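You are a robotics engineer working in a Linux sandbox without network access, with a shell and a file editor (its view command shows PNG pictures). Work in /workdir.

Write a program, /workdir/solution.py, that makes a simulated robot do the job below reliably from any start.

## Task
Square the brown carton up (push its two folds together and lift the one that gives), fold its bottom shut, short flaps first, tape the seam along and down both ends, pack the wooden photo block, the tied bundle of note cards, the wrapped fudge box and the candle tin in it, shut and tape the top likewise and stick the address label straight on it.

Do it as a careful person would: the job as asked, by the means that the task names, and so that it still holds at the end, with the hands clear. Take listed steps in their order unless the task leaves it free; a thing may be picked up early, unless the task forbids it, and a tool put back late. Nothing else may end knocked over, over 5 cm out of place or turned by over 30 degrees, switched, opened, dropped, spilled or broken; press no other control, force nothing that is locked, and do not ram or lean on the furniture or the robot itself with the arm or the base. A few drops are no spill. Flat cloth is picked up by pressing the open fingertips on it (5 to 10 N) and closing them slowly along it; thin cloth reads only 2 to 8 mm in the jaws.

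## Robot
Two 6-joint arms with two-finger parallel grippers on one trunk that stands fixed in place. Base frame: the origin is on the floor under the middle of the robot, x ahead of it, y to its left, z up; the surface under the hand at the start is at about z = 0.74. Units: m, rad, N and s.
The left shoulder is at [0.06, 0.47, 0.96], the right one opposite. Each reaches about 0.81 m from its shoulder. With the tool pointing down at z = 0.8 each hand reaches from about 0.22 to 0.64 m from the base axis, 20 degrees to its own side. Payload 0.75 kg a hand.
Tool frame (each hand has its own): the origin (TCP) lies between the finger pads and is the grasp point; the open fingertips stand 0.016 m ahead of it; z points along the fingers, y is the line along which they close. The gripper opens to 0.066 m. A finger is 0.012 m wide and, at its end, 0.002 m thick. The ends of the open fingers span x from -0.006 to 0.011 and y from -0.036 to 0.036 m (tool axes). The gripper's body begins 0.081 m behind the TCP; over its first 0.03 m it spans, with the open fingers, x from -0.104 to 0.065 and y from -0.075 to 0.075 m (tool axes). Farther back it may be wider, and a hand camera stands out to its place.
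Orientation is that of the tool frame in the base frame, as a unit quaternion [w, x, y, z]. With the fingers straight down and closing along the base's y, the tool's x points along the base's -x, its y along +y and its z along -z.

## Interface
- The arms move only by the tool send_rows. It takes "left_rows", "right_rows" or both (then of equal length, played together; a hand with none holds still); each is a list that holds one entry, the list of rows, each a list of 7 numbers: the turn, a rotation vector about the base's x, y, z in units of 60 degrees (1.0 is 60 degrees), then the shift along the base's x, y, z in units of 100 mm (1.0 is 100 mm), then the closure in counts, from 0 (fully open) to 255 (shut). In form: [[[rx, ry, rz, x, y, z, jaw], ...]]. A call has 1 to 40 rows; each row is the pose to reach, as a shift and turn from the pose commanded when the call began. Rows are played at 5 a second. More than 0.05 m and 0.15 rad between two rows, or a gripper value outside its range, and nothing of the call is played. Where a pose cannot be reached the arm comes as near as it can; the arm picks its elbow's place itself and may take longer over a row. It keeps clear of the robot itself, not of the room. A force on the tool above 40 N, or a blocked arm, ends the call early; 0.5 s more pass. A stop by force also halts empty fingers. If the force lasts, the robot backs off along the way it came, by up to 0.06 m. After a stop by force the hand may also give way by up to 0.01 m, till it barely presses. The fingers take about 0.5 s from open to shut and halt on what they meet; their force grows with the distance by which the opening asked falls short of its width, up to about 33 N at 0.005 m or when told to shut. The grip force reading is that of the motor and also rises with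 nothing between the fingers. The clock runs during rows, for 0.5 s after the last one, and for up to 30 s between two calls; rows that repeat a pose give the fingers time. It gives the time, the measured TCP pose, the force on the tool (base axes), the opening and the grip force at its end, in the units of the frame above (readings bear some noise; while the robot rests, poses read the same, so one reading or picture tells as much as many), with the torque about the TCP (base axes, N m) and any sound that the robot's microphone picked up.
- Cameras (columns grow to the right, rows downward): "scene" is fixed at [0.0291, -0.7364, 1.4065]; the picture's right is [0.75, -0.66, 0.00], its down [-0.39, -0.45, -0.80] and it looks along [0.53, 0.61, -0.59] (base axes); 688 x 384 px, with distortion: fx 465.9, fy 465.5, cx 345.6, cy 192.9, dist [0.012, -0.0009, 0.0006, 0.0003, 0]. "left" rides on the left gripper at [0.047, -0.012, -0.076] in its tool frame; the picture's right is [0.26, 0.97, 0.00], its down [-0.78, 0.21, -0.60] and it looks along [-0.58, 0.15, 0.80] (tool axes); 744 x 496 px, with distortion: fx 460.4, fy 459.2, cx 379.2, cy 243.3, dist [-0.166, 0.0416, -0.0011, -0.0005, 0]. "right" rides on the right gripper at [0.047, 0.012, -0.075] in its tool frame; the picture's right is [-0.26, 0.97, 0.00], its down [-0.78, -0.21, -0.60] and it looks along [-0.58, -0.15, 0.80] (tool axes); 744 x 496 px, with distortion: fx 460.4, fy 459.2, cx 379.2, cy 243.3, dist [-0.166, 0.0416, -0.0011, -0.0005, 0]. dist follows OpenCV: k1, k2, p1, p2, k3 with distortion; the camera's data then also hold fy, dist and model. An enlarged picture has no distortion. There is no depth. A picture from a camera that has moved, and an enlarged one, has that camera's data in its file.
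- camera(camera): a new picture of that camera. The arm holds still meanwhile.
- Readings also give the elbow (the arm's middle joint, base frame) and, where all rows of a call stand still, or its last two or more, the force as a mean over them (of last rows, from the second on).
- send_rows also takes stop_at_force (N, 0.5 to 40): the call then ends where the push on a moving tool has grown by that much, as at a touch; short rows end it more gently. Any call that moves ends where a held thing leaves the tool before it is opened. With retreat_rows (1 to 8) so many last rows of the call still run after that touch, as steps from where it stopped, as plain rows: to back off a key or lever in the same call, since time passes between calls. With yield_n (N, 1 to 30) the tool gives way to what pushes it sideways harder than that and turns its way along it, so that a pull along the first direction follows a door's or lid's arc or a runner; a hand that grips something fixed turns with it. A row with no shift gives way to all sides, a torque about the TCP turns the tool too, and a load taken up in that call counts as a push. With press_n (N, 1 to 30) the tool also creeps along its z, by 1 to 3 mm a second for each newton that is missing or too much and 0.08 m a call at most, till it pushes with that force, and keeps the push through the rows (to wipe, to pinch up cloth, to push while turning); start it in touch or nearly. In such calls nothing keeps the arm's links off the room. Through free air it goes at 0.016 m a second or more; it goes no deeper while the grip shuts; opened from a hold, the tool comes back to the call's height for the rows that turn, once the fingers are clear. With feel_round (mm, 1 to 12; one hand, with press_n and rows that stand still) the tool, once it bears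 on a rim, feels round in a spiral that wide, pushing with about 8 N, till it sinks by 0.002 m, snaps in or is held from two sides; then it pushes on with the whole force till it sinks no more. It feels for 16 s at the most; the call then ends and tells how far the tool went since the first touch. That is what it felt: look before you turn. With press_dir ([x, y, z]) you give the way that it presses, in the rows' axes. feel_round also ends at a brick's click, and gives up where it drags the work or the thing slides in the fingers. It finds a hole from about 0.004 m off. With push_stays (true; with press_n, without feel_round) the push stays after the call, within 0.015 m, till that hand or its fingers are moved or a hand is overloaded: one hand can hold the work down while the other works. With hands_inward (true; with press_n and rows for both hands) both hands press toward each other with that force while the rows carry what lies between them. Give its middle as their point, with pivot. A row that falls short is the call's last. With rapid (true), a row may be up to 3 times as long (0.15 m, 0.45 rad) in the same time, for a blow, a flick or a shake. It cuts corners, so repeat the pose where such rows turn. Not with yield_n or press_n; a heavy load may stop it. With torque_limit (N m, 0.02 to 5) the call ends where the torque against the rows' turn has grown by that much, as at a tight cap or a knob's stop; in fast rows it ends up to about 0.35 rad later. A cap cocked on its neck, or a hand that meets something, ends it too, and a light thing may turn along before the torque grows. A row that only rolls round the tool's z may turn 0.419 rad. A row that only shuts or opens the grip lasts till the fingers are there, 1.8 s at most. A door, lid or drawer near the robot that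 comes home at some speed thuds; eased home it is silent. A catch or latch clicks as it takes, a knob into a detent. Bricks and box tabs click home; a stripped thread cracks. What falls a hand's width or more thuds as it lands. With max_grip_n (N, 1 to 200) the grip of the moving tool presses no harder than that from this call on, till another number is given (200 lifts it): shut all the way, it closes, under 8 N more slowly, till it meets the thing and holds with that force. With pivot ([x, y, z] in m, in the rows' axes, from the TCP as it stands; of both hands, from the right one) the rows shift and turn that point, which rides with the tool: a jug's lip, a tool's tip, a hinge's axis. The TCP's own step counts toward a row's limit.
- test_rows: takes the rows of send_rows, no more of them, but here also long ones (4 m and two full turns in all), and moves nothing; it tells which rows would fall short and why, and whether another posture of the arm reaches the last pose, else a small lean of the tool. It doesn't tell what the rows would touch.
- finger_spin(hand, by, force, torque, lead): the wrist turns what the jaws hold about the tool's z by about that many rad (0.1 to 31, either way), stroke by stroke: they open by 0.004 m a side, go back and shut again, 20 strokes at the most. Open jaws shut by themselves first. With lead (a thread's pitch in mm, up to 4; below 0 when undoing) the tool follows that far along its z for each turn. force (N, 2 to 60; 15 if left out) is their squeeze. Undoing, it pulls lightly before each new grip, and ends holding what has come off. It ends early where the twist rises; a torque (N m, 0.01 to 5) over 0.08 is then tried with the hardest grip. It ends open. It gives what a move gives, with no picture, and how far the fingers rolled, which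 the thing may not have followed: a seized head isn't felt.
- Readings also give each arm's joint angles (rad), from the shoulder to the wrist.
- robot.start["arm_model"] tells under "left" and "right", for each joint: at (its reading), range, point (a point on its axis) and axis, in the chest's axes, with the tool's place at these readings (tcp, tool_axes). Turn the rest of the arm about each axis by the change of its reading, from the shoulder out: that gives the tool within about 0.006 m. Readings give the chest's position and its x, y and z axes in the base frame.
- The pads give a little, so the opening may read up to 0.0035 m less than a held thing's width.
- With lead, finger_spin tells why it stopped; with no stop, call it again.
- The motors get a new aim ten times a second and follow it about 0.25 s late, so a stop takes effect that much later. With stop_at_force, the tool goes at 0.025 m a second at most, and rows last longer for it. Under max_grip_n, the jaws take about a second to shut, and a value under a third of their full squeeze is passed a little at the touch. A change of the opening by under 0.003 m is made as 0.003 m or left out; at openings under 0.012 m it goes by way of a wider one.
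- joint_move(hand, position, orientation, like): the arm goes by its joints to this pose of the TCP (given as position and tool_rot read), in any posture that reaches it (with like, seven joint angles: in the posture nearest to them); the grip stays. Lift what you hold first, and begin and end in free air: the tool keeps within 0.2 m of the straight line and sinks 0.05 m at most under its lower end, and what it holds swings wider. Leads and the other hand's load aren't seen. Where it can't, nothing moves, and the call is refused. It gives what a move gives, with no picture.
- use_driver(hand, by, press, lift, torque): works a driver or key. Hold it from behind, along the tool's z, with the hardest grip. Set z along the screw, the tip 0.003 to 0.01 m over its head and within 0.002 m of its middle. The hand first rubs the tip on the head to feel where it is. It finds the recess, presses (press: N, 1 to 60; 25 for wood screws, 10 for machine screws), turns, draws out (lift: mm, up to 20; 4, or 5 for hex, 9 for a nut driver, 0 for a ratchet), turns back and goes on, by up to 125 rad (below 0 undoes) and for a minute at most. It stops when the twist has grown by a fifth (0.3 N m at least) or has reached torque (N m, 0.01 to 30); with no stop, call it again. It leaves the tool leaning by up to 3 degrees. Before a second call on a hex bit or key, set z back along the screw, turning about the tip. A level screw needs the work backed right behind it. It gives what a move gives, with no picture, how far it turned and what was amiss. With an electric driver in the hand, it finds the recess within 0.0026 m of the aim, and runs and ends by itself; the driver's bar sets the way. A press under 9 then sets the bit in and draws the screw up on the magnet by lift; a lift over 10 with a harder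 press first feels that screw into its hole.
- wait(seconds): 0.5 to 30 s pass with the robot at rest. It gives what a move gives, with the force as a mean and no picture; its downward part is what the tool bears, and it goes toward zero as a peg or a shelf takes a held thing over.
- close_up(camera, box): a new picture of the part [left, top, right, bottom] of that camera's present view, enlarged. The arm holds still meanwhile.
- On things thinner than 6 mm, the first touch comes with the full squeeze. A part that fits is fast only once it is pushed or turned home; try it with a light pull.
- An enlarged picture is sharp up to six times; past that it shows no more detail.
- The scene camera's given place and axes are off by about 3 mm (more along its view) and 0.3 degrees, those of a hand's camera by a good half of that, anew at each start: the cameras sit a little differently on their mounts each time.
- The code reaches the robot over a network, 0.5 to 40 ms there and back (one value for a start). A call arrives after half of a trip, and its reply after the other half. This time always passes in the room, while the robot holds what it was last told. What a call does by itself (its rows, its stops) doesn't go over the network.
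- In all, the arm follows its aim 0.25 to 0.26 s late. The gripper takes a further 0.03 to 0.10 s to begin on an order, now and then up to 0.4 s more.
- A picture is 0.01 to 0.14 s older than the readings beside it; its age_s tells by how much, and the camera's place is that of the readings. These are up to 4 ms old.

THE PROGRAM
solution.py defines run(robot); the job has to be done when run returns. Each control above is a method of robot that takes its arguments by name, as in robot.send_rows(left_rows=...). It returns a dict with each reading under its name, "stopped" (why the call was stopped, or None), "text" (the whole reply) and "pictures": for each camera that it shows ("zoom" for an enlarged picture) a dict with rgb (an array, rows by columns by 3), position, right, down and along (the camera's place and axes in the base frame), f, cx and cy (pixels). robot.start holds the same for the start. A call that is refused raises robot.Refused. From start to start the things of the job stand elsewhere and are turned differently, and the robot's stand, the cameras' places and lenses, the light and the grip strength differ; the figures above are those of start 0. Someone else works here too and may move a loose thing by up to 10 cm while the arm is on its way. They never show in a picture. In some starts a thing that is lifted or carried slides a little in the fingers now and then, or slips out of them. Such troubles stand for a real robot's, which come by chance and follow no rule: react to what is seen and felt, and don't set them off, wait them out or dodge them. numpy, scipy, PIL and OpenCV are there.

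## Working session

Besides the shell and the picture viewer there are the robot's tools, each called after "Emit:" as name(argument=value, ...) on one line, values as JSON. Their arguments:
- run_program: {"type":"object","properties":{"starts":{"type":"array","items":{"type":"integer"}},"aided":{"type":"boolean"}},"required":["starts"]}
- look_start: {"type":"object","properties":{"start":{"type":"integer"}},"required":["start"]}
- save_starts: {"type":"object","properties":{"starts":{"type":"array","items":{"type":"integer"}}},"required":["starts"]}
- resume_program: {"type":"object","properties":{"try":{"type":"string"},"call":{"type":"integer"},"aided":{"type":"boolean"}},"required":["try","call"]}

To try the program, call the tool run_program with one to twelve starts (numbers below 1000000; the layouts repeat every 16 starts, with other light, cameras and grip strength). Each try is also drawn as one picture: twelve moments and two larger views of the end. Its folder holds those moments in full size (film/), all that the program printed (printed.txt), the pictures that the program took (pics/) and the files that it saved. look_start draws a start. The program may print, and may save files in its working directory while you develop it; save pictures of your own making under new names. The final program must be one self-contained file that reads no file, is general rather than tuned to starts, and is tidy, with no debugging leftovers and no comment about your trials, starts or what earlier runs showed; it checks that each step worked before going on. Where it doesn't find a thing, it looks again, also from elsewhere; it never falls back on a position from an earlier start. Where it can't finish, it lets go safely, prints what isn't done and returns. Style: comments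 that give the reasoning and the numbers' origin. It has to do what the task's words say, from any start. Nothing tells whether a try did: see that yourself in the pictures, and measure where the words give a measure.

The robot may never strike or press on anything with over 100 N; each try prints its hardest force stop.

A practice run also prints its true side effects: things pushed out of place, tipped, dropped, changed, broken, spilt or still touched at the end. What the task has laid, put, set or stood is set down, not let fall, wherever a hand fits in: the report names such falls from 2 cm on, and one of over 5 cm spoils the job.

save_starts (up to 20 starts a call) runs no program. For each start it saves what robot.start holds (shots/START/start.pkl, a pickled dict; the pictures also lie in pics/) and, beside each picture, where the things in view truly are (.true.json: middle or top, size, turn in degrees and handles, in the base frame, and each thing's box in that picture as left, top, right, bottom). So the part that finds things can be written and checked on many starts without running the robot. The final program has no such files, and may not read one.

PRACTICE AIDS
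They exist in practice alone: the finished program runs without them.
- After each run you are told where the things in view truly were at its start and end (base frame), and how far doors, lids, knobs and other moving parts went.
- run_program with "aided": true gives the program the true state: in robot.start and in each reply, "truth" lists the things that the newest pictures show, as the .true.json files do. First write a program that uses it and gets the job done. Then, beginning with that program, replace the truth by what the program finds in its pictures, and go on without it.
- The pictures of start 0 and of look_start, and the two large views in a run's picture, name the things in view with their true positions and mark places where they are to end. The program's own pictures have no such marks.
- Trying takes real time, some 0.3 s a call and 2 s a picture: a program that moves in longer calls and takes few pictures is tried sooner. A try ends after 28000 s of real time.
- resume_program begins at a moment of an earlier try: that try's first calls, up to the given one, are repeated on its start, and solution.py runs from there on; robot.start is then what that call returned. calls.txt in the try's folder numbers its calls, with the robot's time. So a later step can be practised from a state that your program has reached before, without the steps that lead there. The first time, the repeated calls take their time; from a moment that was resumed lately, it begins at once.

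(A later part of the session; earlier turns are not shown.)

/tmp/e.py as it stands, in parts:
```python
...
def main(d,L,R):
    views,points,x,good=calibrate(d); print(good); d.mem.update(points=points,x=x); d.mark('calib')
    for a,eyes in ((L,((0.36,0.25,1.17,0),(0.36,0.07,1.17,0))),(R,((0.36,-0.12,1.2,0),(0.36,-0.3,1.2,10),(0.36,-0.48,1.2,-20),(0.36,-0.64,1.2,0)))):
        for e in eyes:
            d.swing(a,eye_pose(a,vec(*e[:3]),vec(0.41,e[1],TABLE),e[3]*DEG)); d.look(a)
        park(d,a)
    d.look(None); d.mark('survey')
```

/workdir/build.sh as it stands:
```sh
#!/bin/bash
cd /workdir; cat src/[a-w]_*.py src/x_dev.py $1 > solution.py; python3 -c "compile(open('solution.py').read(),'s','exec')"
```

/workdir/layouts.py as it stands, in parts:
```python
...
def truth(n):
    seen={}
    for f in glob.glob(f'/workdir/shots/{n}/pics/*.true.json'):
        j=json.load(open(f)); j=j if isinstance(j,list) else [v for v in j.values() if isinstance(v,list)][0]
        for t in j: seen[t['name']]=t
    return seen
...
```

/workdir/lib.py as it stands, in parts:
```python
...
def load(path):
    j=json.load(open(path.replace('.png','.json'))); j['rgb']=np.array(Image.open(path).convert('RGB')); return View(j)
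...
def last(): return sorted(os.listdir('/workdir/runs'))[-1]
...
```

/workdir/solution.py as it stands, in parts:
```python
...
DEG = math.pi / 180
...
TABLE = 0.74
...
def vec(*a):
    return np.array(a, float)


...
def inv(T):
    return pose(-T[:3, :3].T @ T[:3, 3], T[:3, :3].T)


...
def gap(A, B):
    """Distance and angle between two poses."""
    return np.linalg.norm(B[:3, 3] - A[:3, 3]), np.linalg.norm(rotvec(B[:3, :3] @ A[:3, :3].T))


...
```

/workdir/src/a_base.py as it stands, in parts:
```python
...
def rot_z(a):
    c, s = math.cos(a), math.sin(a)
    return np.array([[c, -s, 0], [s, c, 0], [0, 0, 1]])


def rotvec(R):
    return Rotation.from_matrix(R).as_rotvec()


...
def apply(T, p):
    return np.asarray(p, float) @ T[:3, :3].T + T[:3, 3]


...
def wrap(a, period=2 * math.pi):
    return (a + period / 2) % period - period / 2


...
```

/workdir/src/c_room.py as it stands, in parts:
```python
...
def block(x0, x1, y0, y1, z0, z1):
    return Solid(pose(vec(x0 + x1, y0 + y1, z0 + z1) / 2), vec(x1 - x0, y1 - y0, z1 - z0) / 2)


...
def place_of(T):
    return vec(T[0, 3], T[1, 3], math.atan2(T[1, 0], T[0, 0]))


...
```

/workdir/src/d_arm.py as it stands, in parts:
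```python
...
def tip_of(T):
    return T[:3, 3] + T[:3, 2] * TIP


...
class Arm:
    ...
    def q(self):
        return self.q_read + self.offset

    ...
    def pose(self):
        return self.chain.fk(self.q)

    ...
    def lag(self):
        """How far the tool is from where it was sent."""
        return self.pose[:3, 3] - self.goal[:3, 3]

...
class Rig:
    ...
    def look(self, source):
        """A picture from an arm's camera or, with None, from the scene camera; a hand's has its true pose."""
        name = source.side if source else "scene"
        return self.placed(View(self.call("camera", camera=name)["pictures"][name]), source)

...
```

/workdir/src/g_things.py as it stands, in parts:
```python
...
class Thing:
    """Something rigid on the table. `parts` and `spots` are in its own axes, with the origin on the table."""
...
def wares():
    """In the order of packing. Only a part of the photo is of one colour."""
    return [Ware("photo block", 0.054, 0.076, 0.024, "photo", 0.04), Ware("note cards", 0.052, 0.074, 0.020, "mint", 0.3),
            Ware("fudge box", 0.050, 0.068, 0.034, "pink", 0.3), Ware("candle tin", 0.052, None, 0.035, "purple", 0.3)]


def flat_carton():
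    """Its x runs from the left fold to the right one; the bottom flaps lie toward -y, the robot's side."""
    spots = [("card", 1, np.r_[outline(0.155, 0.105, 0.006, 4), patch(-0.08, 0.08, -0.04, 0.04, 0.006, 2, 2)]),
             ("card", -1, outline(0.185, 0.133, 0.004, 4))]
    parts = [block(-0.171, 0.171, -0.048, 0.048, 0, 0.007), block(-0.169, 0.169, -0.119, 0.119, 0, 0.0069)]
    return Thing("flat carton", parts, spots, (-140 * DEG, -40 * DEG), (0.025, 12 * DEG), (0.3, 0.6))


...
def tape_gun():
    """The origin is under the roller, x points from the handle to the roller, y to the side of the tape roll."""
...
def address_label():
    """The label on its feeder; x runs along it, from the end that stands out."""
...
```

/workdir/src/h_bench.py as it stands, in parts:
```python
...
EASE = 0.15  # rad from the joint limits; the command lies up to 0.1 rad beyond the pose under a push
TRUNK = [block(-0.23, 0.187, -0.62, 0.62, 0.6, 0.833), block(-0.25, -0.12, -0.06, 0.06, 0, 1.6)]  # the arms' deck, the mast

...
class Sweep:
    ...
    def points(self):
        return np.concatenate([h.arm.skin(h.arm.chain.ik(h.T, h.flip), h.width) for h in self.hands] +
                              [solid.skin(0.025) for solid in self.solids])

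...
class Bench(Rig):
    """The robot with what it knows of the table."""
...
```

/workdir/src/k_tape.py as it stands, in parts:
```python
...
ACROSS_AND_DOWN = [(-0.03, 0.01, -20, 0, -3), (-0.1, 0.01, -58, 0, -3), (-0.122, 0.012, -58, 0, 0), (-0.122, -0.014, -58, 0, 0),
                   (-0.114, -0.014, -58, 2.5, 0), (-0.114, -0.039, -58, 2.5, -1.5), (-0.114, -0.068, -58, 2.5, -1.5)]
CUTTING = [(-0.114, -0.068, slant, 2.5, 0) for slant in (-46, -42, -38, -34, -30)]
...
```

View /workdir/v/m.png

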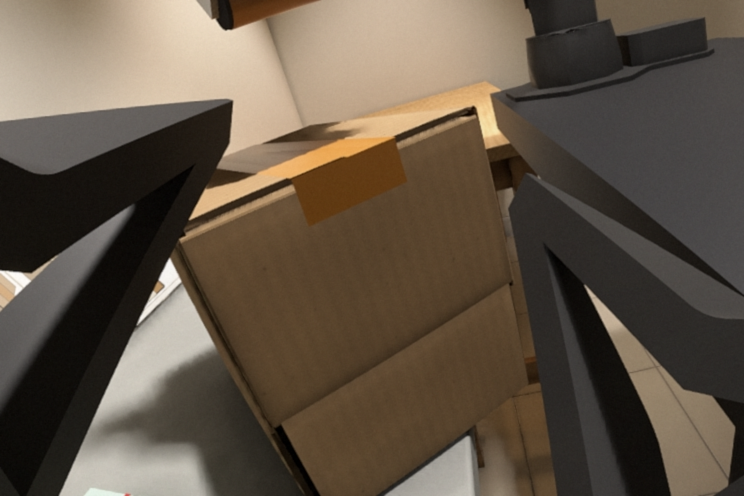

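```bash
cd /workdir; export OMP_NUM_THREADS=1 OPENBLAS_NUM_THREADS=1; python3 - <<'E'
s=open('src/k_tape.py').read()
s=s.replace("(-0.114, -0.039, -58, 2.5, -1.5), (-0.114, -0.068, -58, 2.5, -1.5)]","(-0.114, -0.036, -58, 2.5, -1.5), (-0.114, -0.068, -50, 2.5, -1.5)]")
open('src/k_tape.py','w').write(s)
s=open('src/h_bench.py').read()
s=s.replace("block(-0.23, 0.187, -0.62, 0.62, 0.6, 0.833)","block(-0.23, 0.18, -0.62, 0.62, 0.6, 0.82)")
open('src/h_bench.py','w').write(s)
E
cat > src/x_dev.py <<'E'


import pickle, builtins, os, time, traceback, sys
np.set_printoptions(suppress=True,precision=4,linewidth=200)
_LOG=open('out.txt','w')
def print(*a): builtins.print(*a,file=_LOG,flush=True)
RESUME=None; STOP=99; main=None; SPY=True
_D=None
class _P(pickle.Pickler):
    def persistent_id(s,o): return o.__name__ if isinstance(o,type) and globals().get(o.__name__) is o and o.__module__=='<run_path>' else None
class _U(pickle.Unpickler):
    def persistent_load(s,n): return globals()[n]
def where(n=2):
    f=sys._getframe(1); names=[]
    while f:
        c=f.f_code.co_name
        if c not in('call','play','go','both','shift','grip','swing','look','placed','attempt','where','check','accept','_accept','_baccept','recover','travel','run','picture') and not c.startswith(('<','_')) and f.f_code.co_filename==where.__code__.co_filename: names.append(c)
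        f=f.f_back
    return '<'.join(names[:n])
TRUE={'photo block':'wooden photo block','note cards':'tied bundle of note cards','fudge box':'wrapped fudge box','candle tin':'candle tin','tape gun':'red tape gun','address label':'address label'}
def true_place(d,name):
    t=d.truth.get(TRUE.get(name))
    if name=='box':
        t=d.truth.get('brown carton inside')
        return t and vec(*t['top'][:2],t['yaw']*DEG)
    if not t: return None
    T=pose(t['centre'],rot_z(t['yaw']*DEG))
    if name=='tape gun': T=T@pose((0.1455,-0.0475,0))
    if name=='address label': T=T@pose(R=rot_z(math.pi/2))
    return place_of(T)
def _err(name,p):
    t=true_place(_D,name)
    return '' if t is None else f' err {np.round((p[:2]-t[:2])*1e3,1)} {wrap(p[2]-t[2],math.pi)/DEG:.1f}'
def flapstate(d):
    return ' '.join(''.join(w[0] for w in k[13:].replace(' flap','').split())+f"={t['now']:.0f}" for k,t in sorted(d.truth.items()) if 'now' in t and 'carton' in k and abs(t['now'])>1.5 and k[13:] not in('back wall','right wall'))
_ta,_ba=Thing.accept,Box.accept
def _accept(s,fit,colour):
    ok=_ta(s,fit,colour); print(f'[{_D.n}]   {"saw" if ok else "NOT"} {s.name} {np.round(fit.p*(1,1,1/DEG),3)} sup {fit.support:.2f} col {colour:.2f}{_err(s.name,fit.p)} @{where(3)}'); return ok
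def _baccept(s,fit):
    ok=_ba(s,fit); print(f'[{_D.n}]   {"saw" if ok else "NOT"} box {np.round(fit.p[:2],3)} {np.round(fit.p[2:]/DEG)} sup {fit.support:.2f}{_err("box",fit.p)} | {flapstate(_D)} @{where(3)}'); return ok
Thing.accept,Box.accept=_accept,_baccept
class Dev(Bench):
    def __init__(s,robot):
        s.n=0; s.truth={}; s.now={}; s.log=[]; s.last=robot.start; s.mem={}; s.k=0; s.t=0; s.said=None
        Bench.__init__(s,robot); s.note(robot.start)
    def note(s,r):
        if r.get('truth'): s.now={t['name']:t for t in r['truth']}; s.truth.update(s.now)
    def call(s,name,**kw):
        s.n+=1
        try: r=Bench.call(s,name,**kw)
        except s.robot.Refused as e: print(f'[{s.n}] REFUSED {name} {e} @{where()}'); raise
        s.last=r; s.note(r)
        ex=[l for l in r['text'].split('\n') if not l.startswith(('left_','right_','chest','time','left joints','right joints','stops so far'))]
        if ex and name not in('camera','close_up'):
            key=(ex[0][:10],where())
            if key!=s.said: print(f'[{s.n}] !',[e[:260] for e in ex],'@',where())
            s.said=key
        if 'time' in r: s.t=r['time']
        s.log.append((s.n,name,where(3),{k:v for k,v in kw.items() if 'rows' not in k},[(a.pose,a.goal,a.force,a.width) for a in s.arms],r.get('truth')))
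        return r
    def recover(s,why): print(f'[{s.n}] RETRY: {why}'); Bench.recover(s,why)
    def hold(s,arm,thing,*a): print(f'[{s.n}]   {arm.side} holds {thing.name} w={arm.width}'); Bench.hold(s,arm,thing,*a)
    def placed(s,view,source):
        v=Bench.placed(s,view,source); d=dict(v.__dict__); d['arm']=source and source.side; d['truth']=s.now; d['mount']=source and source.mount
        d['hands']=[(a.q.copy(),a.width) for a in s.arms]; d['where']=where(3); d['poses']=[a.pose for a in s.arms]
        d['box']=s.box and (s.box.state,s.box.rim); d['grey']=source and s.grey.get(source.side); d['table']=TABLE
        d['rgb']=cv2.imencode('.png',v.rgb)[1]; os.makedirs('views',exist_ok=True); pickle.dump(d,open(f'views/{s.n:04d}.pkl','wb')); return v
    def show(s,a,tag='',F=np.eye(4)):
        e=rotvec(a.pose[:3,:3]@a.goal[:3,:3].T)/DEG
        print(f"[{s.n}] {tag} {a.side[0]} tip={np.round(apply(inv(F),a.tip),4)} lag={np.round(a.lag@F[:3,:3]*1000,1)} rot={np.round(e,1)} F={np.round(a.force@F[:3,:3],1)} w={a.width}")
    def mark(s,name):
        st={k:v for k,v in s.__dict__.items() if k not in('robot','log','last')}
        os.makedirs('marks',exist_ok=True); f=open(f'marks/{name}.pkl','wb'); _P(f).dump(st); f.close(); print('== mark',name,'call',s.n,'t',round(s.t))
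    def spy(s,tag=''):
        v=s.look(None); t=true_place(s,'box'); print(f'[{s.n}] spy',tag,t is not None and np.round(t*(1,1,1/DEG),3),flapstate(s)); return v
def upgrade(d):
    for old,new in zip(d.wares+[d.flat,d.gun,d.label],wares()+[flat_carton(),tape_gun(),address_label()]):
        place=old.place; old.__dict__.update(new.__dict__); old.place=place
def steps(d,stop=99):
    acts=[a for _,acts in STEPS for a in acts]
    while d.k<min(stop,len(acts)):
        t0=time.process_time(); a=acts[d.k]; a(d); d.k+=1
        if a is plan_spots: print('   ',{k:np.round(np.multiply(v,(1,1,1/DEG,1/DEG)[:len(v)]),3).tolist() for k,v in d.spots.items()},d.front,d.edge)
        if SPY and d.k>3: d.spy()
        print(f'   {a.__name__} done, cpu {time.process_time()-t0:.0f}'); d.mark(d.k)
def run(robot):
    global _D
    if RESUME:
        d=Dev.__new__(Dev); d.__dict__.update(_U(open(f'/workdir/runs/{RESUME[0]}/marks/{RESUME[1]}.pkl','rb')).load()); d.robot=robot; d.log=[]; d.last=robot.start
        upgrade(d)
    else: d=Dev(robot)
    _D=d
    try:
        if main: main(d,d.left,d.right)
        else: steps(d,STOP)
        print('END')
    except Exception as e: print(f'[{d.n}] FAILED',repr(e),[f'{f.name}:{f.lineno}' for f in traceback.extract_tb(e.__traceback__)][2:])
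    finally: pickle.dump(d.log,open('log.pkl','wb'))
E
time python3 dry.py 11 3
```

```text
layout 11
    {'flat': [0.426, -0.06, -90.0, -65.0], 'work': [0.39, -0.04, -50.0], 'turn': [0.39, -0.02, -90.0], 'pack': [0.405, -0.21, -50.0]}
   right gun 0.008  @change_stance:123<square_up:138
   right box 0.001  @pull_box:157<bring_to_work:47Traceback (most recent call last):
  File "/workdir/dry.py", line 78, in <module>
    for a in sys.argv[1:]: ims+=one(int(a)%16,int(a) if int(a)>15 else None)
                                ~~~^^^^^^^^^^^^^^^^^^^^^^^^^^^^^^^^^^^^^^^^^
  File "/workdir/dry.py", line 70, in one
    act(b)
    ~~~^^^
  File "/workdir/src/k_tape.py", line 134, in tape_seam
    make_room(bench, taping_sweep(bench, box))
    ~~~~~~~~~^^^^^^^^^^^^^^^^^^^^^^^^^^^^^^^^^
  File "/workdir/src/i_carry.py", line 109, in make_room
    if not bench.attempt(move_one):
           ~~~~~~~~~~~~~^^^^^^^^^^
  File "/workdir/src/h_bench.py", line 228, in attempt
    return action(self, *args)
  File "/workdir/src/i_carry.py", line 101, in move_one
    blocking = [ware for ware in bench.wares if ware.place is not None and clearance(sweep.low, ware.solids) < 0.01]
                                                                           ~~~~~~~~~^^^^^^^^^^^^^^^^^^^^^^^^
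  File "/workdir/src/c_room.py", line 114, in clearance
    low, high = points.min(0), points.max(0)
                ~~~~~~~~~~^^^
    return umr_minimum(a, axis, None, out, keepdims, initial, where)
ValueError: zero-size array to reduction operation minimum which has no identity

real	0m9.900s
user	0m9.287s
sys	0m0.580s
```

```bash
cd /workdir; export OMP_NUM_THREADS=1 OPENBLAS_NUM_THREADS=1; python3 - <<'E'
s=open('src/c_room.py').read()
s=s.replace("""    low, high = points.min(0), points.max(0)
""","""    low, high = points.min(0, initial=math.inf), points.max(0, initial=-math.inf)
""")
open('src/c_room.py','w').write(s)
E
time python3 dry.py 11 3
```

```text
layout 11
    {'flat': [0.426, -0.06, -90.0, -65.0], 'work': [0.39, -0.04, -50.0], 'turn': [0.39, -0.02, -90.0], 'pack': [0.405, -0.21, -50.0]}
   right gun 0.008  @change_stance:123<square_up:138
   right box 0.001  @pull_box:157<bring_to_work:47
   right box 0.001  @pull_box:157<open_up:66
   right box 0.001  @pull_box:157<open_up:68
   right box 0.003  @push_to_end:29<pack:61<pack_all:74
   right box 0.003  @push_to_end:31<pack:61<pack_all:74
    calls 522 rows 3975 pics 57 picks 13 cpu 22
layout 3
    {'flat': [0.372, -0.28, -90.0, -75.0], 'work': [0.375, -0.08, -50.0], 'turn': [0.375, -0.2, -90.0], 'pack': [0.39, -0.27, -50.0]}
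   RETRY the right arm finds no free way
   RETRY the right arm finds no free way
   RETRY the right arm finds no free way
   FAILED the right arm finds no free way ['bring_to_work:47', 'attempt:228', 'pull_box:155', 'travel:132', 'route:112']
    calls 77 rows 557 pics 7 picks 3 cpu 6
real	0m28.406s
user	0m27.664s
sys	0m0.732s
```

```bash
cd /workdir; export OMP_NUM_THREADS=1 OPENBLAS_NUM_THREADS=1; cat > dall.sh <<'E'
#!/bin/bash
# dry run of many layouts in two processes
export OMP_NUM_THREADS=1 OPENBLAS_NUM_THREADS=1; cd /workdir
A=(); B=(); i=0; for n in "$@"; do if (( i%2 )); then B+=($n); else A+=($n); fi; i=$((i+1)); done
OUT=v/a.png python3 dry.py ${A[@]} > v/a.txt 2>&1 &
OUT=v/b.png python3 dry.py ${B[@]} > v/b.txt 2>&1; wait; cat v/a.txt v/b.txt | grep -v "right box 0.00[0-3]  @pu" | cut -c1-220
E
chmod +x dall.sh; time ./dall.sh 0 1 2 4 5 6 7 8 9 10 12 13 14 15
```

```text
layout 0
    {'flat': [0.372, -0.26, -90.0, -85.0], 'work': [0.36, -0.08, -50.0], 'turn': [0.375, -0.2, -90.0], 'pack': [0.39, -0.27, -50.0]}
    calls 528 rows 4155 pics 59 picks 13 cpu 21
layout 2
    {'flat': [0.416, -0.1, -90.0, -75.0], 'work': [0.39, -0.06, -50.0], 'turn': [0.405, -0.1, -90.0], 'pack': [0.405, -0.27, -50.0]}
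    calls 528 rows 4190 pics 59 picks 13 cpu 21
layout 5
    {'flat': [0.37, -0.12, -90.0, -75.0], 'work': [0.375, -0.08, -50.0], 'turn': [0.39, -0.1, -90.0], 'pack': [0.39, -0.27, -50.0]}
    calls 521 rows 4105 pics 57 picks 13 cpu 20
layout 7
    {'flat': [0.376, -0.1, -90.0, -75.0], 'work': [0.375, -0.06, -50.0], 'turn': [0.39, -0.06, -90.0], 'pack': [0.39, -0.27, -50.0]}
    calls 537 rows 4277 pics 60 picks 14 cpu 21
layout 9
    {'flat': [0.378, -0.06, -90.0, -65.0], 'work': [0.36, -0.04, -50.0], 'turn': [0.39, -0.0, -90.0], 'pack': [0.36, -0.27, -50.0]}
    calls 530 rows 4169 pics 59 picks 13 cpu 24
layout 12
    {'flat': [0.374, -0.28, -90.0, -85.0], 'work': [0.375, -0.08, -50.0], 'turn': [0.405, -0.14, -90.0], 'pack': [0.39, -0.27, -50.0]}
   left box -0.001  @travel:133<pick_up:29<move_ware:68
   left box -0.002  @pick_up:32<move_ware:68<move_one:105
   left box 0.002  @pick_up:34<move_ware:68<move_one:105
   left box -0.001  @pick_up:36<move_ware:68<move_one:105
   left box -0.002  @pick_up:42<move_ware:68<move_one:105
   RETRY the left arm finds no free way
   RETRY the left arm finds no free way
   RETRY the left arm finds no free way
   FAILED the left arm finds no free way ['turn_over:319', 'attempt:228', 'slide_box:290', 'clamp_ends:263', 'travel:132', 'route:112']
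    calls 170 rows 1526 pics 18 picks 4 cpu 10
layout 14
    {'flat': [0.37, -0.12, -90.0, -65.0], 'work': [0.375, -0.04, -50.0], 'turn': [0.375, -0.04, -90.0], 'pack': [0.39, -0.27, -50.0]}
    calls 534 rows 4227 pics 59 picks 13 cpu 24
layout 1
    {'flat': [0.37, -0.06, -90.0, -65.0], 'work': [0.36, -0.04, -50.0], 'turn': [0.39, -0.0, -90.0], 'pack': [0.375, -0.25, -50.0]}
    calls 533 rows 4171 pics 59 picks 13 cpu 28
layout 4
    {'flat': [0.374, -0.24, -90.0, -75.0], 'work': [0.375, -0.08, -50.0], 'turn': [0.42, -0.2, -90.0], 'pack': [0.39, -0.27, -50.0]}
    calls 515 rows 4121 pics 58 picks 12 cpu 17
layout 6
    {'flat': [0.416, -0.24, -90.0, -75.0], 'work': [0.39, -0.06, -50.0], 'turn': [0.405, -0.1, -90.0], 'pack': [0.405, -0.27, -50.0]}
   RETRY the right arm finds no free way
   RETRY the right arm finds no free way
   RETRY the right arm finds no free way
   RETRY the right arm finds no free way
   RETRY the right arm finds no free way
   RETRY the right arm finds no free way
   RETRY the right arm finds no free way
   RETRY the right arm finds no free way
   FAILED the right arm finds no free way ['bring_to_work:47', 'attempt:228', 'pull_box:153', 'plan_shove:132', 'make_room:109', 'attempt:228', 'move_one:105', 'move_ware:68', 'pick_up:29', 'travel:132', 'route:112']
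    calls 82 rows 575 pics 7 picks 3 cpu 24
layout 8
    {'flat': [0.422, -0.18, -90.0, -75.0], 'work': [0.39, -0.06, -50.0], 'turn': [0.405, -0.1, -90.0], 'pack': [0.405, -0.27, -50.0]}
    calls 504 rows 3989 pics 56 picks 12 cpu 18
layout 10
    {'flat': [0.404, -0.2, -90.0, -75.0], 'work': [0.39, -0.06, -50.0], 'turn': [0.375, -0.1, -90.0], 'pack': [0.405, -0.27, -50.0]}
   right box 0.003  @travel:133<pick_up:29<move_ware:68
   right box -0.001  @pick_up:32<move_ware:68<pack:52
    calls 533 rows 4200 pics 59 picks 13 cpu 21
layout 13
    {'flat': [0.366, -0.12, -90.0, -75.0], 'work': [0.375, -0.06, -50.0], 'turn': [0.375, -0.1, -90.0], 'pack': [0.39, -0.27, -50.0]}
   RETRY the left arm finds no free way
   RETRY the left arm finds no free way
   RETRY the left arm finds no free way
   FAILED the left arm finds no free way ['square_up:130', 'attempt:228', 'drag_flat:81', 'park:140', 'travel:132', 'route:112']
    calls 44 rows 199 pics 3 picks 3 cpu 7
layout 15
    {'flat': [0.368, -0.1, -90.0, -75.0], 'work': [0.375, -0.08, -50.0], 'turn': [0.375, -0.1, -90.0], 'pack': [0.39, -0.27, -50.0]}
    calls 521 rows 4104 pics 57 picks 13 cpu 22
real	2m20.615s
user	4m32.451s
sys	0m3.121s
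```

```bash
cd /workdir; ./build.sh
```

```text
(no output)
```

Emit:
run_program(starts=[11], aided=true)

```text
start 11: the program ran to its end; ended at 226 s after 112 calls; force stops 0; side effects: none; picture: runs/064_start11/film.png
truly, at the start (base frame, m): brown carton middle [0.48, -0.063, 0.742], turned -69.0 degrees; wooden photo block middle [0.357, 0.183, 0.752], turned -88.0 degrees; brown carton inside top [0.441, -0.078, 0.813], turned -69.0 degrees; tied bundle of note cards middle [0.498, 0.123, 0.75], turned -100.0 degrees; wrapped fudge box middle [0.344, 0.267, 0.757], turned 54.0 degrees; candle tin middle [0.491, 0.306, 0.757], turned -110.0 degrees; address label middle [0.602, 0.214, 0.815], turned -98.0 degrees; brown carton left bottom flap middle [0.395, -0.064, 0.748], turned to 0.0 degrees (shut 90.0, open 0.0); brown carton front bottom flap middle [0.402, -0.093, 0.742], turned to 0.0 degrees (shut 90.0, open 0.0); brown carton left wall middle [0.469, -0.035, 0.748], turned to 2.0 degrees (shut 90.0, open 0.0); label feeder middle [0.628, 0.21, 0.777], turned -98.0 degrees; brown carton back bottom flap middle [0.452, -0.224, 0.751], turned to 0.0 degrees (shut 90.0, open 0.0); brown carton back wall middle [0.53, -0.194, 0.751], turned to 178.0 degrees (shut 90.0, open 0.0); brown carton left top flap middle [0.544, -0.007, 0.748], turned to 0.0 degrees (shut 90.0, open 0.0); brown carton front top flap middle [0.559, -0.034, 0.742], turned to 0.0 degrees (shut 90.0, open 0.0)
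truly, at the end (base frame, m): brown carton middle [0.48, -0.063, 0.742], turned -69.0 degrees; wooden photo block middle [0.357, 0.183, 0.752], turned -88.0 degrees; brown carton inside top [0.441, -0.078, 0.813], turned -69.0 degrees; tied bundle of note cards middle [0.498, 0.123, 0.75], turned -100.0 degrees; wrapped fudge box middle [0.344, 0.267, 0.757], turned 54.0 degrees; candle tin middle [0.491, 0.306, 0.757], turned -110.0 degrees; address label middle [0.602, 0.214, 0.815], turned -98.0 degrees; brown carton left top flap middle [0.544, -0.007, 0.748], turned to 0.0 degrees (shut 90.0, open 0.0); label feeder middle [0.628, 0.21, 0.777], turned -98.0 degrees; brown carton left wall middle [0.469, -0.035, 0.748], turned to 2.0 degrees (shut 90.0, open 0.0); brown carton front top flap middle [0.559, -0.034, 0.742], turned to 0.0 degrees (shut 90.0, open 0.0); brown carton left bottom flap middle [0.395, -0.064, 0.748], turned to 0.0 degrees (shut 90.0, open 0.0); brown carton front bottom flap middle [0.402, -0.093, 0.742], turned to 0.0 degrees (shut 90.0, open 0.0); brown carton back top flap middle [0.608, -0.164, 0.751], turned to 0.0 degrees (shut 90.0, open 0.0); brown carton back wall middle [0.53, -0.194, 0.751], turned to 178.0 degrees (shut 90.0, open 0.0); brown carton right top flap middle [0.615, -0.194, 0.744], turned to -0.0 degrees (shut 90.0, open 0.0)
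truly, parts that move: brown carton left bottom flap turns from 90 (shut) to 0 (open) degrees: 0 at the start, 0 to 0 on the way, 0 at the end; brown carton front bottom flap turns from 90 (shut) to 0 (open) degrees: 0 at the start, 0 to 0 on the way, 0 at the end; brown carton left wall turns from 90 (shut) to 0 (open) degrees: 2 at the start, 2 to 2 on the way, 2 at the end; brown carton back bottom flap turns from 90 (shut) to 0 (open) degrees: 0 at the start, 0 to 0 on the way, 0 at the end; brown carton back wall turns from 90 (shut) to 0 (open) degrees: 178 at the start, 178 to 178 on the way, 178 at the end; brown carton left top flap turns from 90 (shut) to 0 (open) degrees: 0 at the start, 0 to 0 on the way, 0 at the end; brown carton front top flap turns from 90 (shut) to 0 (open) degrees: 0 at the start, 0 to 0 on the way, 0 at the end; brown carton back top flap turns from 90 (shut) to 0 (open) degrees: 0 at the start, 0 to 0 on the way, 0 at the end
```

```bash
cd /workdir; cut -c1-230 runs/064_start11/out.txt
```

```text
[53]   saw photo block [  0.357   0.185 -88.445] sup 0.94 col 0.49 err [-0.1  2.3] -0.4 @find<find_things<survey
[53]   saw note cards [ 0.497  0.126 79.635] sup 0.92 col 0.93 err [-0.6  2.9] -0.4 @find<find_things<survey
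[53]   saw fudge box [ 0.343  0.27  53.874] sup 0.90 col 0.91 err [-1.   2.9] -0.1 @find<find_things<survey
[53]   saw candle tin [ 0.488  0.313 -0.   ] sup 0.76 col 0.90 err [-3.   7.1] -70.0 @find<find_things<survey
[53]   saw flat carton [  0.507  -0.127 -68.57 ] sup 0.54 col 0.91 @find<find_things<survey
[53]   saw tape gun [ 0.638 -0.395 15.791] sup 0.86 col 2.82 err [ 0.  -1.2] -0.2 @find<find_things<survey
[53]   saw address label [ 0.601  0.218 -7.438] sup 0.90 col 1.05 err [-1.5  4.2] 0.6 @find<find_things<survey
   survey done, cpu 14
== mark 1 call 53 t 138
   touch_table done, cpu 0
== mark 2 call 86 t 188
    {'flat': [0.422, -0.06, -90.0, -65.0], 'work': [0.39, -0.06, -50.0], 'turn': [0.39, -0.02, -90.0], 'pack': [0.405, -0.21, -50.0]} 0.2920000000000001 0.4060000000000003
   plan_spots done, cpu 8
== mark 3 call 86 t 188
[88]   saw note cards [ 0.497  0.125 79.743] sup 0.89 col 0.84 err [-1.2  2.2] -0.3 @confirm<pick_up<move_ware
[94] RETRY: the fingers miss the note cards
[97]   saw note cards [ 0.497  0.126 79.915] sup 0.88 col 0.84 err [-0.8  3.1] -0.1 @confirm<pick_up<move_ware
[103] RETRY: the fingers miss the note cards
[106]   saw note cards [ 0.497  0.126 79.922] sup 0.87 col 0.83 err [-1.1  3. ] -0.1 @confirm<pick_up<move_ware
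[112] FAILED Failed('the fingers miss the note cards') ['square_up:1719', 'make_room:1553', 'attempt:1377', 'move_one:1549', 'move_ware:1512', 'pick_up:1484']
```

```bash
cd /workdir; cat > lg.py <<'E'
# print the log of a run: lg.py run from to [l|r]
from lib import *
run=sys.argv[1] if sys.argv[1]!='-' else last(); a,b=int(sys.argv[2]),int(sys.argv[3]); sides=sys.argv[4] if len(sys.argv)>4 else 'lr'
for n,name,w,kw,arms,tr in pickle.load(open(f'runs/{run}/log.pkl','rb')):
    if a<=n<=b:
        print(n,name[:4],w.split('<')[0],*[f"| {s} {np.round(tip_of(P)*1e3).astype(int)} lag {np.round((P-G)[:3,3]*1e3,1)} r{gap(P,G)[1]/DEG:.1f} F{np.round(F).astype(int)} w{wd*1e3:.1f}" for s,(P,G,F,wd) in zip('lr',arms) if s in sides])
E
python3 lg.py - 60 96 l | cut -c1-150; cat runs/064_start11/calls.txt | sed -n '88,96p' | cut -c1-200
```

```text
60 send feel | l [381  99 751] lag [-1.6 -1.   8.4] r1.2 F[ 1 -1  1] w0.0
61 send feel | l [380  99 748] lag [-1.9 -0.9  7.4] r1.1 F[ 0 -1  2] w0.0
62 send feel | l [380  99 746] lag [-1.9 -0.8  7.8] r1.0 F[-1  0  2] w0.0
63 send feel | l [379 100 741] lag [-2.7  0.1  6. ] r0.8 F[-2  2  2] w0.0
64 send feel | l [380 100 741] lag [-2.4 -0.2  8. ] r0.9 F[-2  4  5] w0.0
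65 send feel | l [380 100 741] lag [-2.4 -0.2 10.5] r0.9 F[-3  4  7] w0.0
66 send feel | l [380 100 741] lag [-2.3 -0.3 13. ] r0.8 F[-7  9 14] w0.0
67 send touch_table | l [381  99 793] lag [-1.5 -1.3  5.7] r0.9 F[ 0  0 -3] w0.0
68 send park | l [ 269  379 1052] lag [-0.9 -0.6  7.6] r1.3 F[ 2 -2  2] w0.0
69 send park | l [ 269  380 1051] lag [-1.8  0.3  7.4] r1.4 F[ 3 -1  2] w65.9
70 send touch_table | l [ 268  380 1051] lag [-2.1  0.5  7.1] r1.3 F[ 2 -1  2] w65.9
71 send touch_table | l [ 268  380 1051] lag [-2.2  0.6  7. ] r1.3 F[ 2 -1  1] w65.9
72 send touch_table | l [ 268  380 1051] lag [-2.3  0.6  7. ] r1.3 F[ 2 -1  1] w65.9
73 send feel | l [ 268  380 1051] lag [-2.3  0.6  6.9] r1.3 F[ 2 -2  0] w65.9
74 send feel | l [ 268  380 1051] lag [-2.3  0.6  6.9] r1.3 F[ 1 -1  1] w65.9
75 send feel | l [ 268  380 1051] lag [-2.3  0.4  6.7] r1.3 F[ 1 -1  1] w65.9
76 send feel | l [ 268  380 1051] lag [-2.3  0.5  6.7] r1.3 F[2 0 1] w65.9
77 send feel | l [ 268  380 1051] lag [-2.3  0.5  6.6] r1.3 F[ 2 -1  0] w65.9
78 send feel | l [ 268  380 1051] lag [-2.4  0.5  6.6] r1.3 F[ 2 -1  1] w65.9
79 send feel | l [ 268  380 1051] lag [-2.4  0.5  6.6] r1.3 F[ 2 -1  1] w65.9
80 send feel | l [ 268  380 1051] lag [-2.4  0.5  6.6] r1.3 F[ 0 -1  0] w65.9
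81 send feel | l [ 268  380 1051] lag [-2.5  0.5  6.6] r1.3 F[2 0 1] w65.9
82 send feel | l [ 268  380 1051] lag [-2.5  0.5  6.6] r1.3 F[ 1 -1  1] w65.9
83 send feel | l [ 268  380 1051] lag [-2.5  0.5  6.6] r1.3 F[ 1 -1  0] w65.9
84 send touch_table | l [ 268  380 1051] lag [-2.5  0.6  6.5] r1.3 F[2 0 0] w65.9
85 send park | l [ 268  380 1051] lag [-2.7  0.6  6.5] r1.3 F[ 2 -1  0] w65.9
86 send park | l [ 268  381 1051] lag [-2.7  0.7  6.5] r1.3 F[ 1 -1  1] w65.9
87 send pick_up | l [440 136 849] lag [-0.  -0.3  8.5] r0.9 F[-4  4  0] w65.9
88 came pick_up | l [440 136 849] lag [-0.  -0.3  8.5] r0.9 F[-4  4  0] w65.9
89 send pick_up | l [496 126 785] lag [-1.2  1.4  6.7] r1.2 F[-6  4  1] w65.9
90 send settle | l [498 125 780] lag [ 1.5 -0.5  2. ] r0.2 F[-5  5  1] w65.9
91 send settle | l [499 125 779] lag [ 2.2 -0.7  1.3] r0.4 F[ 1 -1  1] w65.9
92 send pick_up | l [501 122 756] lag [ 3.9 -2.7  7.6] r1.3 F[0 0 1] w65.9
93 send pick_up | l [501 122 755] lag [ 3.9 -2.6  7.4] r1.3 F[ 0 -1  2] w65.9
94 send pick_up | l [503 122 806] lag [ 5.5 -2.9  8. ] r1.6 F[-1  0 -3] w65.9
95 send pick_up | l [441 135 847] lag [ 1.2 -0.6  5.8] r1.3 F[ 5 -5 -1] w65.9
96 send pick_up | l [440 136 846] lag [0.4 0.1 5.5] r1.2 F[ 6 -5 -1] w65.9
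88 200.6 s camera
89 202.1 s send_rows
90 202.8 s send_rows
91 203.6 s send_rows
92 204.9 s send_rows
93 205.7 s send_rows
94 206.8 s send_rows
95 209.3 s send_rows
96 210.1 s send_rows
```

```bash
cd /workdir; python3 lg.py - 1 86 | grep -v came | awk 'NR<=8 || NR%4==0' | cut -c1-170; diff <(sed -n '/^class Arm/,/^class Rig/p' old/src_0927/d_arm.py) <(sed -n '/^class Arm/,/^class Rig/p' src/d_arm.py) | grep '^<' | head -50; grep -n "LAG =\|SOFTNESS =" old/src_0927/d_arm.py runs/062_start11/solution.py
```

```text
1 send calibrate | l [ 390  289 1042] lag [-0.3  0.2  0.2] r0.1 F[-1  0  0] w65.9 | r [ 270 -580 1054] lag [-0.2 -0.1 10. ] r1.4 F[ 4 -1  2] w65.9
2 send tour | l [379 209 966] lag [-0.2  0.2  5.7] r1.0 F[ 1 -1  2] w65.9 | r [ 269 -580 1054] lag [-0.7  0.1  9.5] r1.4 F[ 2 -2  2] w65.9
4 send tour | l [ 422  214 1156] lag [0.7 0.3 8.8] r0.9 F[ 0 -1 -3] w65.9 | r [ 269 -579 1053] lag [-0.9  0.2  9.3] r1.4 F[2 0 2] w65.9
6 send tour | l [ 450  135 1142] lag [ 1.  -0.6  6.6] r1.2 F[ 3 -4  1] w65.9 | r [ 269 -579 1053] lag [-1.4  0.2  8.9] r1.4 F[ 3 -1  1] w65.9
8 send tour | l [ 465 -132 1036] lag [-1.4 -0.4  8.3] r1.1 F[-3  9 -1] w65.9 | r [ 268 -580 1053] lag [-1.7  0.1  9. ] r1.4 F[2 0 0] w65.9
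10 send tour | l [332 -33 952] lag [-0.2 -0.3  5. ] r1.3 F[  2 -10   0] w65.9 | r [ 268 -580 1053] lag [-1.9  0.1  8.9] r1.4 F[1 0 2] w65.9
12 send tour | l [315 230 967] lag [1.1 0.1 7.7] r1.3 F[ 0 -4  0] w65.9 | r [ 268 -580 1053] lag [-2.   0.1  8.9] r1.4 F[2 0 1] w65.9
14 send tour | l [ 416 -141  941] lag [-1.3  1.   7.1] r1.0 F[-5  8  0] w65.9 | r [ 268 -580 1053] lag [-2.1  0.   8.9] r1.4 F[ 1 -1  0] w65.9
21 send tour | l [ 267  382 1051] lag [-3.7  2.4  6.6] r1.4 F[ 1 -1  1] w65.9 | r [ 335 -110 1047] lag [0.1 0.2 6.9] r1.5 F[0 1 2] w65.9
29 send tour | l [ 266  383 1050] lag [-4.2  3.   6.2] r1.3 F[0 0 0] w65.9 | r [ 397 -423  958] lag [ 0.4 -1.3  9.4] r1.7 F[-4  2  0] w65.9
35 send tour | l [ 390  331 1075] lag [ 2.2 -0.2  4.4] r1.8 F[1 1 2] w65.9 | r [ 271 -577 1052] lag [-0.2 -1.3  1.9] r0.5 F[ 1  0 -1] w65.9
42 send tour | l [ 271  380 1051] lag [0.5 0.  7.3] r1.2 F[ 3 -1  3] w65.9 | r [ 272 -577 1054] lag [ 0.2 -2.   3.3] r0.7 F[0 0 0] w65.9
48 send tour | l [ 269  380 1050] lag [-1.1  0.6  6.3] r1.2 F[ 1 -1  1] w65.9 | r [ 386 -404 1082] lag [  0.5  72.1 -13.9] r154.0 F[4 2 2] w65.9
54 send touch_table | l [381  98 798] lag [-1.  -1.6  8.3] r1.3 F[-4  4  0] w65.9 | r [ 268 -578 1053] lag [-2.3  1.3  8.6] r1.5 F[ 1 -1  0] w65.9
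58 send feel | l [381  99 756] lag [-1.5 -1.2  8. ] r1.2 F[ 1 -1  2] w0.0 | r [ 268 -578 1053] lag [-2.5  1.3  8.6] r1.5 F[ 2 -1  0] w65.9
62 send feel | l [380  99 746] lag [-1.9 -0.8  7.8] r1.0 F[-1  0  2] w0.0 | r [ 268 -578 1053] lag [-2.5  1.3  8.6] r1.5 F[ 2 -1  0] w65.9
66 send feel | l [380 100 741] lag [-2.3 -0.3 13. ] r0.8 F[-7  9 14] w0.0 | r [ 268 -578 1053] lag [-2.5  1.4  8.7] r1.5 F[1 0 0] w65.9
70 send touch_table | l [ 268  380 1051] lag [-2.1  0.5  7.1] r1.3 F[ 2 -1  2] w65.9 | r [322 -99 800] lag [-0.5  0.2  9.6] r1.4 F[-3 -5  0] w65.9
74 send feel | l [ 268  380 1051] lag [-2.3  0.6  6.9] r1.3 F[ 1 -1  1] w65.9 | r [ 320 -102  756] lag [-2.2 -2.3  8.5] r1.2 F[0 0 2] w0.0
78 send feel | l [ 268  380 1051] lag [-2.4  0.5  6.6] r1.3 F[ 2 -1  1] w65.9 | r [ 320 -103  746] lag [-2.5 -2.8  8.2] r1.0 F[-1 -2  2] w0.0
82 send feel | l [ 268  380 1051] lag [-2.5  0.5  6.6] r1.3 F[ 1 -1  1] w65.9 | r [ 320 -103  740] lag [-2.6 -3.1 11.9] r0.7 F[-6 -8 11] w0.0
86 send park | l [ 268  381 1051] lag [-2.7  0.7  6.5] r1.3 F[ 1 -1  1] w65.9 | r [ 270 -579 1055] lag [-0.3  0.8 10.7] r1.2 F[0 0 0] w65.9
<         self.load, self.load_at = 0.0, np.zeros(3)
<         self.held = np.zeros((0, 3))  # points on what the hand carries, in tool axes
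<         """Points on the hand, on what it holds and under the forearm, which is about 0.07 m thick."""
<     def carry(self, load=0.0, at=(0, 0, 0), parts=()):
<         """Note what the hand holds: its mass, where that sits and its parts, in tool axes."""
<         self.load, self.load_at = load, np.array(at, float)
old/src_0927/d_arm.py:5:FRICTION_LAG = vec(4.3, 11.0, 9.3, 3.5, 2.7, 5.5) * 1e-3
old/src_0927/d_arm.py:6:WEIGHT_LAG = vec(0.0, 2.0, 2.1, 12.0, 7.7, 0.0) * 1e-3
old/src_0927/d_arm.py:7:SOFTNESS = vec(13.5, 4.0, 4.5, 13.0, 6.0, 50.0) * 1e-3  # rad per N m that a joint gives under a push
runs/062_start11/solution.py:263:FRICTION_LAG = vec(4.3, 11.0, 9.3, 3.5, 2.7, 5.5) * 1e-3
runs/062_start11/solution.py:264:WEIGHT_LAG = vec(0.0, 2.0, 2.1, 12.0, 7.7, 0.0) * 1e-3
runs/062_start11/solution.py:265:SOFTNESS = vec(13.5, 4.0, 4.5, 13.0, 6.0, 50.0) * 1e-3  # rad per N m that a joint gives under a push
```

```bash
cd /workdir; python3 - <<'E'
from lib import *
for run in ('063_start27','063_start24','046_start16','047_start11','019_start11','016_start11','020_start11'):
    try: L=pickle.load(open(f'runs/{run}/log.pkl','rb'))
    except Exception as e: print(run,e); continue
    print(run)
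    for l in [l for l in L if l[1]=='send_rows'][:6]:
        print('  ',l[0],*[f"{np.round(tip_of(P)*1e3).astype(int)} lag {np.round((P-G)[:3,3]*1e3,1)}" for P,G,F,w in l[3]])
E
diff <(sed -n '/^class Rig/,/def look/p' old/src_0927/d_arm.py) <(sed -n '/^class Rig/,/def look/p' src/d_arm.py) | head -90; diff old/src_0927/c_kin.py src/c_kin.py
```

```text
063_start27
   1 [ 314  162 1029] lag [-0.1  0.2  0.2] [ 270 -580 1056] lag [-0.2 -0.3 11.5]
   2 [380 210 968] lag [1.  0.9 6.9] [ 269 -579 1055] lag [-0.8  0.3 10.9]
   4 [ 423  213 1155] lag [ 0.4 -0.6  7.2] [ 269 -579 1055] lag [-1.   0.4 10.7]
   6 [ 461  169 1110] lag [ 13.2  31.6 -22.7] [ 269 -579 1054] lag [-1.6  0.4 10.2]
   7 [ 448  136 1140] lag [-0.6  0.2  5.4] [ 269 -579 1054] lag [-1.6  0.4 10.2]
   9 [ 467 -132 1035] lag [-0.1 -1.1  7.8] [ 268 -579 1054] lag [-1.8  0.4 10.2]
063_start24
   1 [ 273   96 1049] lag [-0.1 -0.3 -0.1] [ 271 -581 1052] lag [ 0.6 -0.8  8.1]
   2 [379 209 970] lag [-0.4  0.5  8.6] [ 270 -580 1052] lag [ 0.1 -0.7  7.8]
   4 [ 423  213 1157] lag [ 0.1 -0.6  9.1] [ 270 -580 1052] lag [-0.3 -0.5  7.5]
   6 [ 460  169 1110] lag [ 12.9  31.6 -22. ] [ 270 -580 1051] lag [-0.7 -0.3  7. ]
   7 [ 449  137 1141] lag [0.9 0.7 6.5] [ 270 -580 1051] lag [-0.7 -0.3  6.9]
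   9 [ 467 -130 1038] lag [ 0.7  0.6 11.1] [ 269 -580 1051] lag [-0.9 -0.3  6.9]
046_start16
   1 [348  60 986] lag [-0.1 -0.2  0.2] [ 270 -582 1051] lag [-0.3 -1.8  6.9]
   2 [380 207 972] lag [-1.1 -1.5 11.3] [ 270 -581 1051] lag [-0.8 -1.4  6.6]
   4 [ 423  213 1158] lag [ 0.  -1.4 11.2] [ 269 -581 1050] lag [-0.9 -1.3  6.4]
   6 [ 461  166 1113] lag [ 13.5  29.6 -19.9] [ 269 -581 1050] lag [-1.3 -1.1  6.1]
   7 [ 447  135 1145] lag [-0.3 -0.5 10.5] [ 269 -581 1050] lag [-1.4 -1.1  5.9]
   9 [ 465 -132 1039] lag [-0.8 -1.2 12.6] [ 269 -581 1050] lag [-1.5 -1.   5.9]
047_start11
   229 [413   1 938] lag [ 0.9  2.  -3.7] [ 388 -129 1111] lag [ 3.8 -2.6 -4.8]
   231 [366  12 938] lag [-0.3 -0.2 -1.5] [ 387 -129 1111] lag [ 3.7 -2.1 -4.9]
   232 [363  15 911] lag [ 0.6  1.7 -0.7] [ 387 -129 1111] lag [ 3.7 -1.9 -5. ]
   234 [363  15 911] lag [ 0.6  1.7 -0.7] [ 390 -121 1101] lag [ 3.3 -0.5 -2.7]
   236 [363  15 911] lag [ 0.6  1.8 -0.7] [ 392 -112 1087] lag [ 2.3 -1.  -3.5]
   238 [363  15 911] lag [ 0.6  1.8 -0.7] [ 402  -82 1086] lag [ 0.2  1.3 -4.3]
019_start11
   37 [ 269  389 1043] lag [-0.4 -0.  -0.1] [ 464 -241  860] lag [ 1.   0.2 -0.3]
   39 [ 269  389 1043] lag [-0.4 -0.  -0.1] [ 463 -241  770] lag [ 0.4  0.3 -0.2]
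   40 [ 269  389 1043] lag [-0.4 -0.  -0.1] [ 463 -241  768] lag [ 0.6  0.4 -0. ]
   41 [ 269  389 1043] lag [-0.4  0.1 -0.1] [ 463 -241  766] lag [0.3 0.5 0.4]
   42 [ 269  389 1043] lag [-0.4  0.1 -0.1] [ 463 -240  764] lag [0.5 0.6 0.4]
   43 [ 269  389 1043] lag [-0.5  0.1 -0.1] [ 462 -241  762] lag [-0.8  0.  -0.4]
016_start11
020_start11
   37 [ 269  389 1043] lag [-0.1  0.   0.1] [ 482 -405  994] lag [-0.3  0.8 -1.1]
   39 [ 269  389 1043] lag [-0.2  0.   0.1] [ 482 -406 1056] lag [-0.4  0.6  0.6]
   41 [ 269  389 1043] lag [-0.3  0.  -0. ] [ 547 -352  870] lag [-0.9  0.3  1.3]
   43 [ 269  389 1043] lag [-0.3  0.  -0. ] [ 548 -352  927] lag [ 0.6  0.1 -1.6]
   45 [ 269  389 1043] lag [-0.4  0.  -0. ] [ 402 -393  865] lag [-0.8  0.2  0.2]
   47 [ 269  389 1043] lag [-0.4  0.1 -0. ] [ 402 -393  924] lag [-1.  -0.5 -0.7]
7c7
<         self.scene_fix = np.eye(4)  # from the scene camera's given pose to its calibrated one
---
>         self.heard = ""  # the text of the last reply
10a11
>         self.heard = reply["text"]
17c18
<         """Move arms along lists of true poses, together. Returns False if the call was stopped."""
---
>         """Move arms along lists of true poses, together; `jaws` gives new openings."""
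32c33,34
<                               (s[arm][:3, 3] - arm.cmd[:3, 3]) * 10, jaws[arm]].tolist() for s in steps[i:i + 40]]
---
>                               (s[arm][:3, 3] - arm.cmd[:3, 3]) * 10, round(255 * (1 - jaws[arm] / OPEN))].tolist()
>                         for s in steps[i:i + 40]]
37,39c39
<             if not self.went_well(reply, paths):
<                 return False
<         return True
---
>             self.check(reply, paths)
41c41
<     def went_well(self, reply, moved):
---
>     def check(self, reply, moved):
50,51c50,51
<             return True
<         return False
---
>             return
>         raise Failed(f"a move ended early: {reply['stopped'] or 'out of reach'}")
58c58
<         return self.play({arm: path}, None if jaw is None else {arm: jaw}, **options)
---
>         self.play({arm: path}, None if jaw is None else {arm: jaw}, **options)
63,64c63,64
<         return self.play({arm: [blend(arm.goal, T, (i + 1) / n) for i in range(n)] for arm, T in goals.items()},
<                          jaws, **options)
---
>         self.play({arm: [blend(arm.goal, T, (i + 1) / n) for i in range(n)] for arm, T in goals.items()},
>                   jaws, **options)
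67c67
<         return self.go(arm, shifted(arm.goal, d), **options)
---
>         self.go(arm, shifted(arm.goal, d), **options)
70c70
<         return self.play({arm: [arm.goal]}, {arm: jaw}, **options)
---
>         self.play({arm: [arm.goal]}, {arm: jaw}, **options)
77c77
<         return self.play({arm: [arm.chain.fk(p) for p in joint_line(arm.q_goal, q)]})
---
>         self.play({arm: [arm.chain.fk(p) for p in joint_line(arm.q_goal, q)]})
88,89c88,89
<         return self.went_well(self.call("joint_move", hand=arm.side, position=arm.cmd[:3, 3].tolist(),
<                                         orientation=quaternion(arm.cmd[:3, :3]), like=like), [arm])
---
>         self.check(self.call("joint_move", hand=arm.side, position=arm.cmd[:3, 3].tolist(),
>                              orientation=quaternion(arm.cmd[:3, :3]), like=like), [arm])
```

```bash
cd /workdir; for d in runs/063* runs/046* runs/064*; do echo $d $(stat -c %y $d/solution.py | cut -c12-19) $(stat -c %y $d/calls.txt | cut -c12-19) $(stat -c %y $d/views/0003.pkl 2>/dev/null| cut -c12-19) $(stat -c %y $d/log.pkl | cut -c12-19) $(tail -1 $d/calls.txt); done; ls -la --time-style=full-iso runs/064_start11/views | awk '{print $7,$9}' | cut -c1-8,19- | tr '\n' ' '
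```

```text
runs/063_start24 09:12:27 00:00:00 09:12:38 09:14:38 51 138.0 s camera
runs/063_start25 09:11:57 00:00:00 09:12:06 09:14:14 51 141.0 s camera
runs/063_start26 09:12:29 00:00:00 09:12:39 09:14:43 51 140.1 s camera
runs/063_start27 09:12:00 00:00:00 09:12:10 09:14:15 51 134.6 s camera
runs/063_start28 09:12:24 00:00:00 09:12:33 09:14:36 51 137.3 s camera
runs/063_start29 09:11:59 00:00:00 09:12:09 09:14:18 51 141.4 s camera
runs/063_start30 09:12:00 00:00:00 09:12:09 09:14:15 51 135.0 s camera
runs/063_start31 09:12:26 00:00:00 09:12:36 09:14:36 51 136.4 s camera
runs/046_start16 07:24:15 00:00:00 07:24:23 07:26:09 51 137.3 s camera
runs/046_start17 07:24:16 00:00:00 07:24:24 07:26:17 51 141.6 s camera
runs/046_start18 07:23:55 00:00:00 07:24:02 07:25:54 51 136.8 s camera
runs/046_start19 07:23:52 00:00:00 07:24:00 07:25:56 51 136.7 s camera
runs/046_start20 07:24:12 00:00:00 07:24:20 07:26:08 51 136.7 s camera
runs/046_start21 07:24:15 00:00:00 07:24:24 07:26:14 51 137.2 s camera
runs/046_start22 07:23:54 00:00:00 07:24:01 07:25:58 51 144.0 s camera
runs/046_start23 07:23:54 00:00:00 07:24:02 07:25:56 51 137.9 s camera
runs/064_start11 09:57:31 00:00:00 09:57:39 10:01:41 112 225.7 s send_rows
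  10:01:35 . 10:01:55 .. 09:57:39 0003.pkl 09:57:43 0005.pkl 09:57:52 0007.pkl 09:57:55 0009.pkl 09:58:00 0011.pkl 09:58:05 0013.pkl 09:58:10 0015.pkl 09:58:19 0018.pkl 09:58:23 0020.pkl 09:58:26 0022.pkl 09:58:33 0024.pkl 09:58:40 0026.pkl 09:58:46 0028.pkl 09:58:52 0030.pkl 09:58:55 0032.pkl 09:58:55 0033.pkl 09:58:56 0034.pkl 09:59:11 0036.pkl 09:59:13 0038.pkl 09:59:16 0040.pkl 09:59:35 0045.pkl 09:59:37 0047.pkl 09:59:52 0050.pkl 09:59:55 0052.pkl 10:01:10 0088.pkl 10:01:23 0097.pkl 10:01:35 0106.pkl 
```

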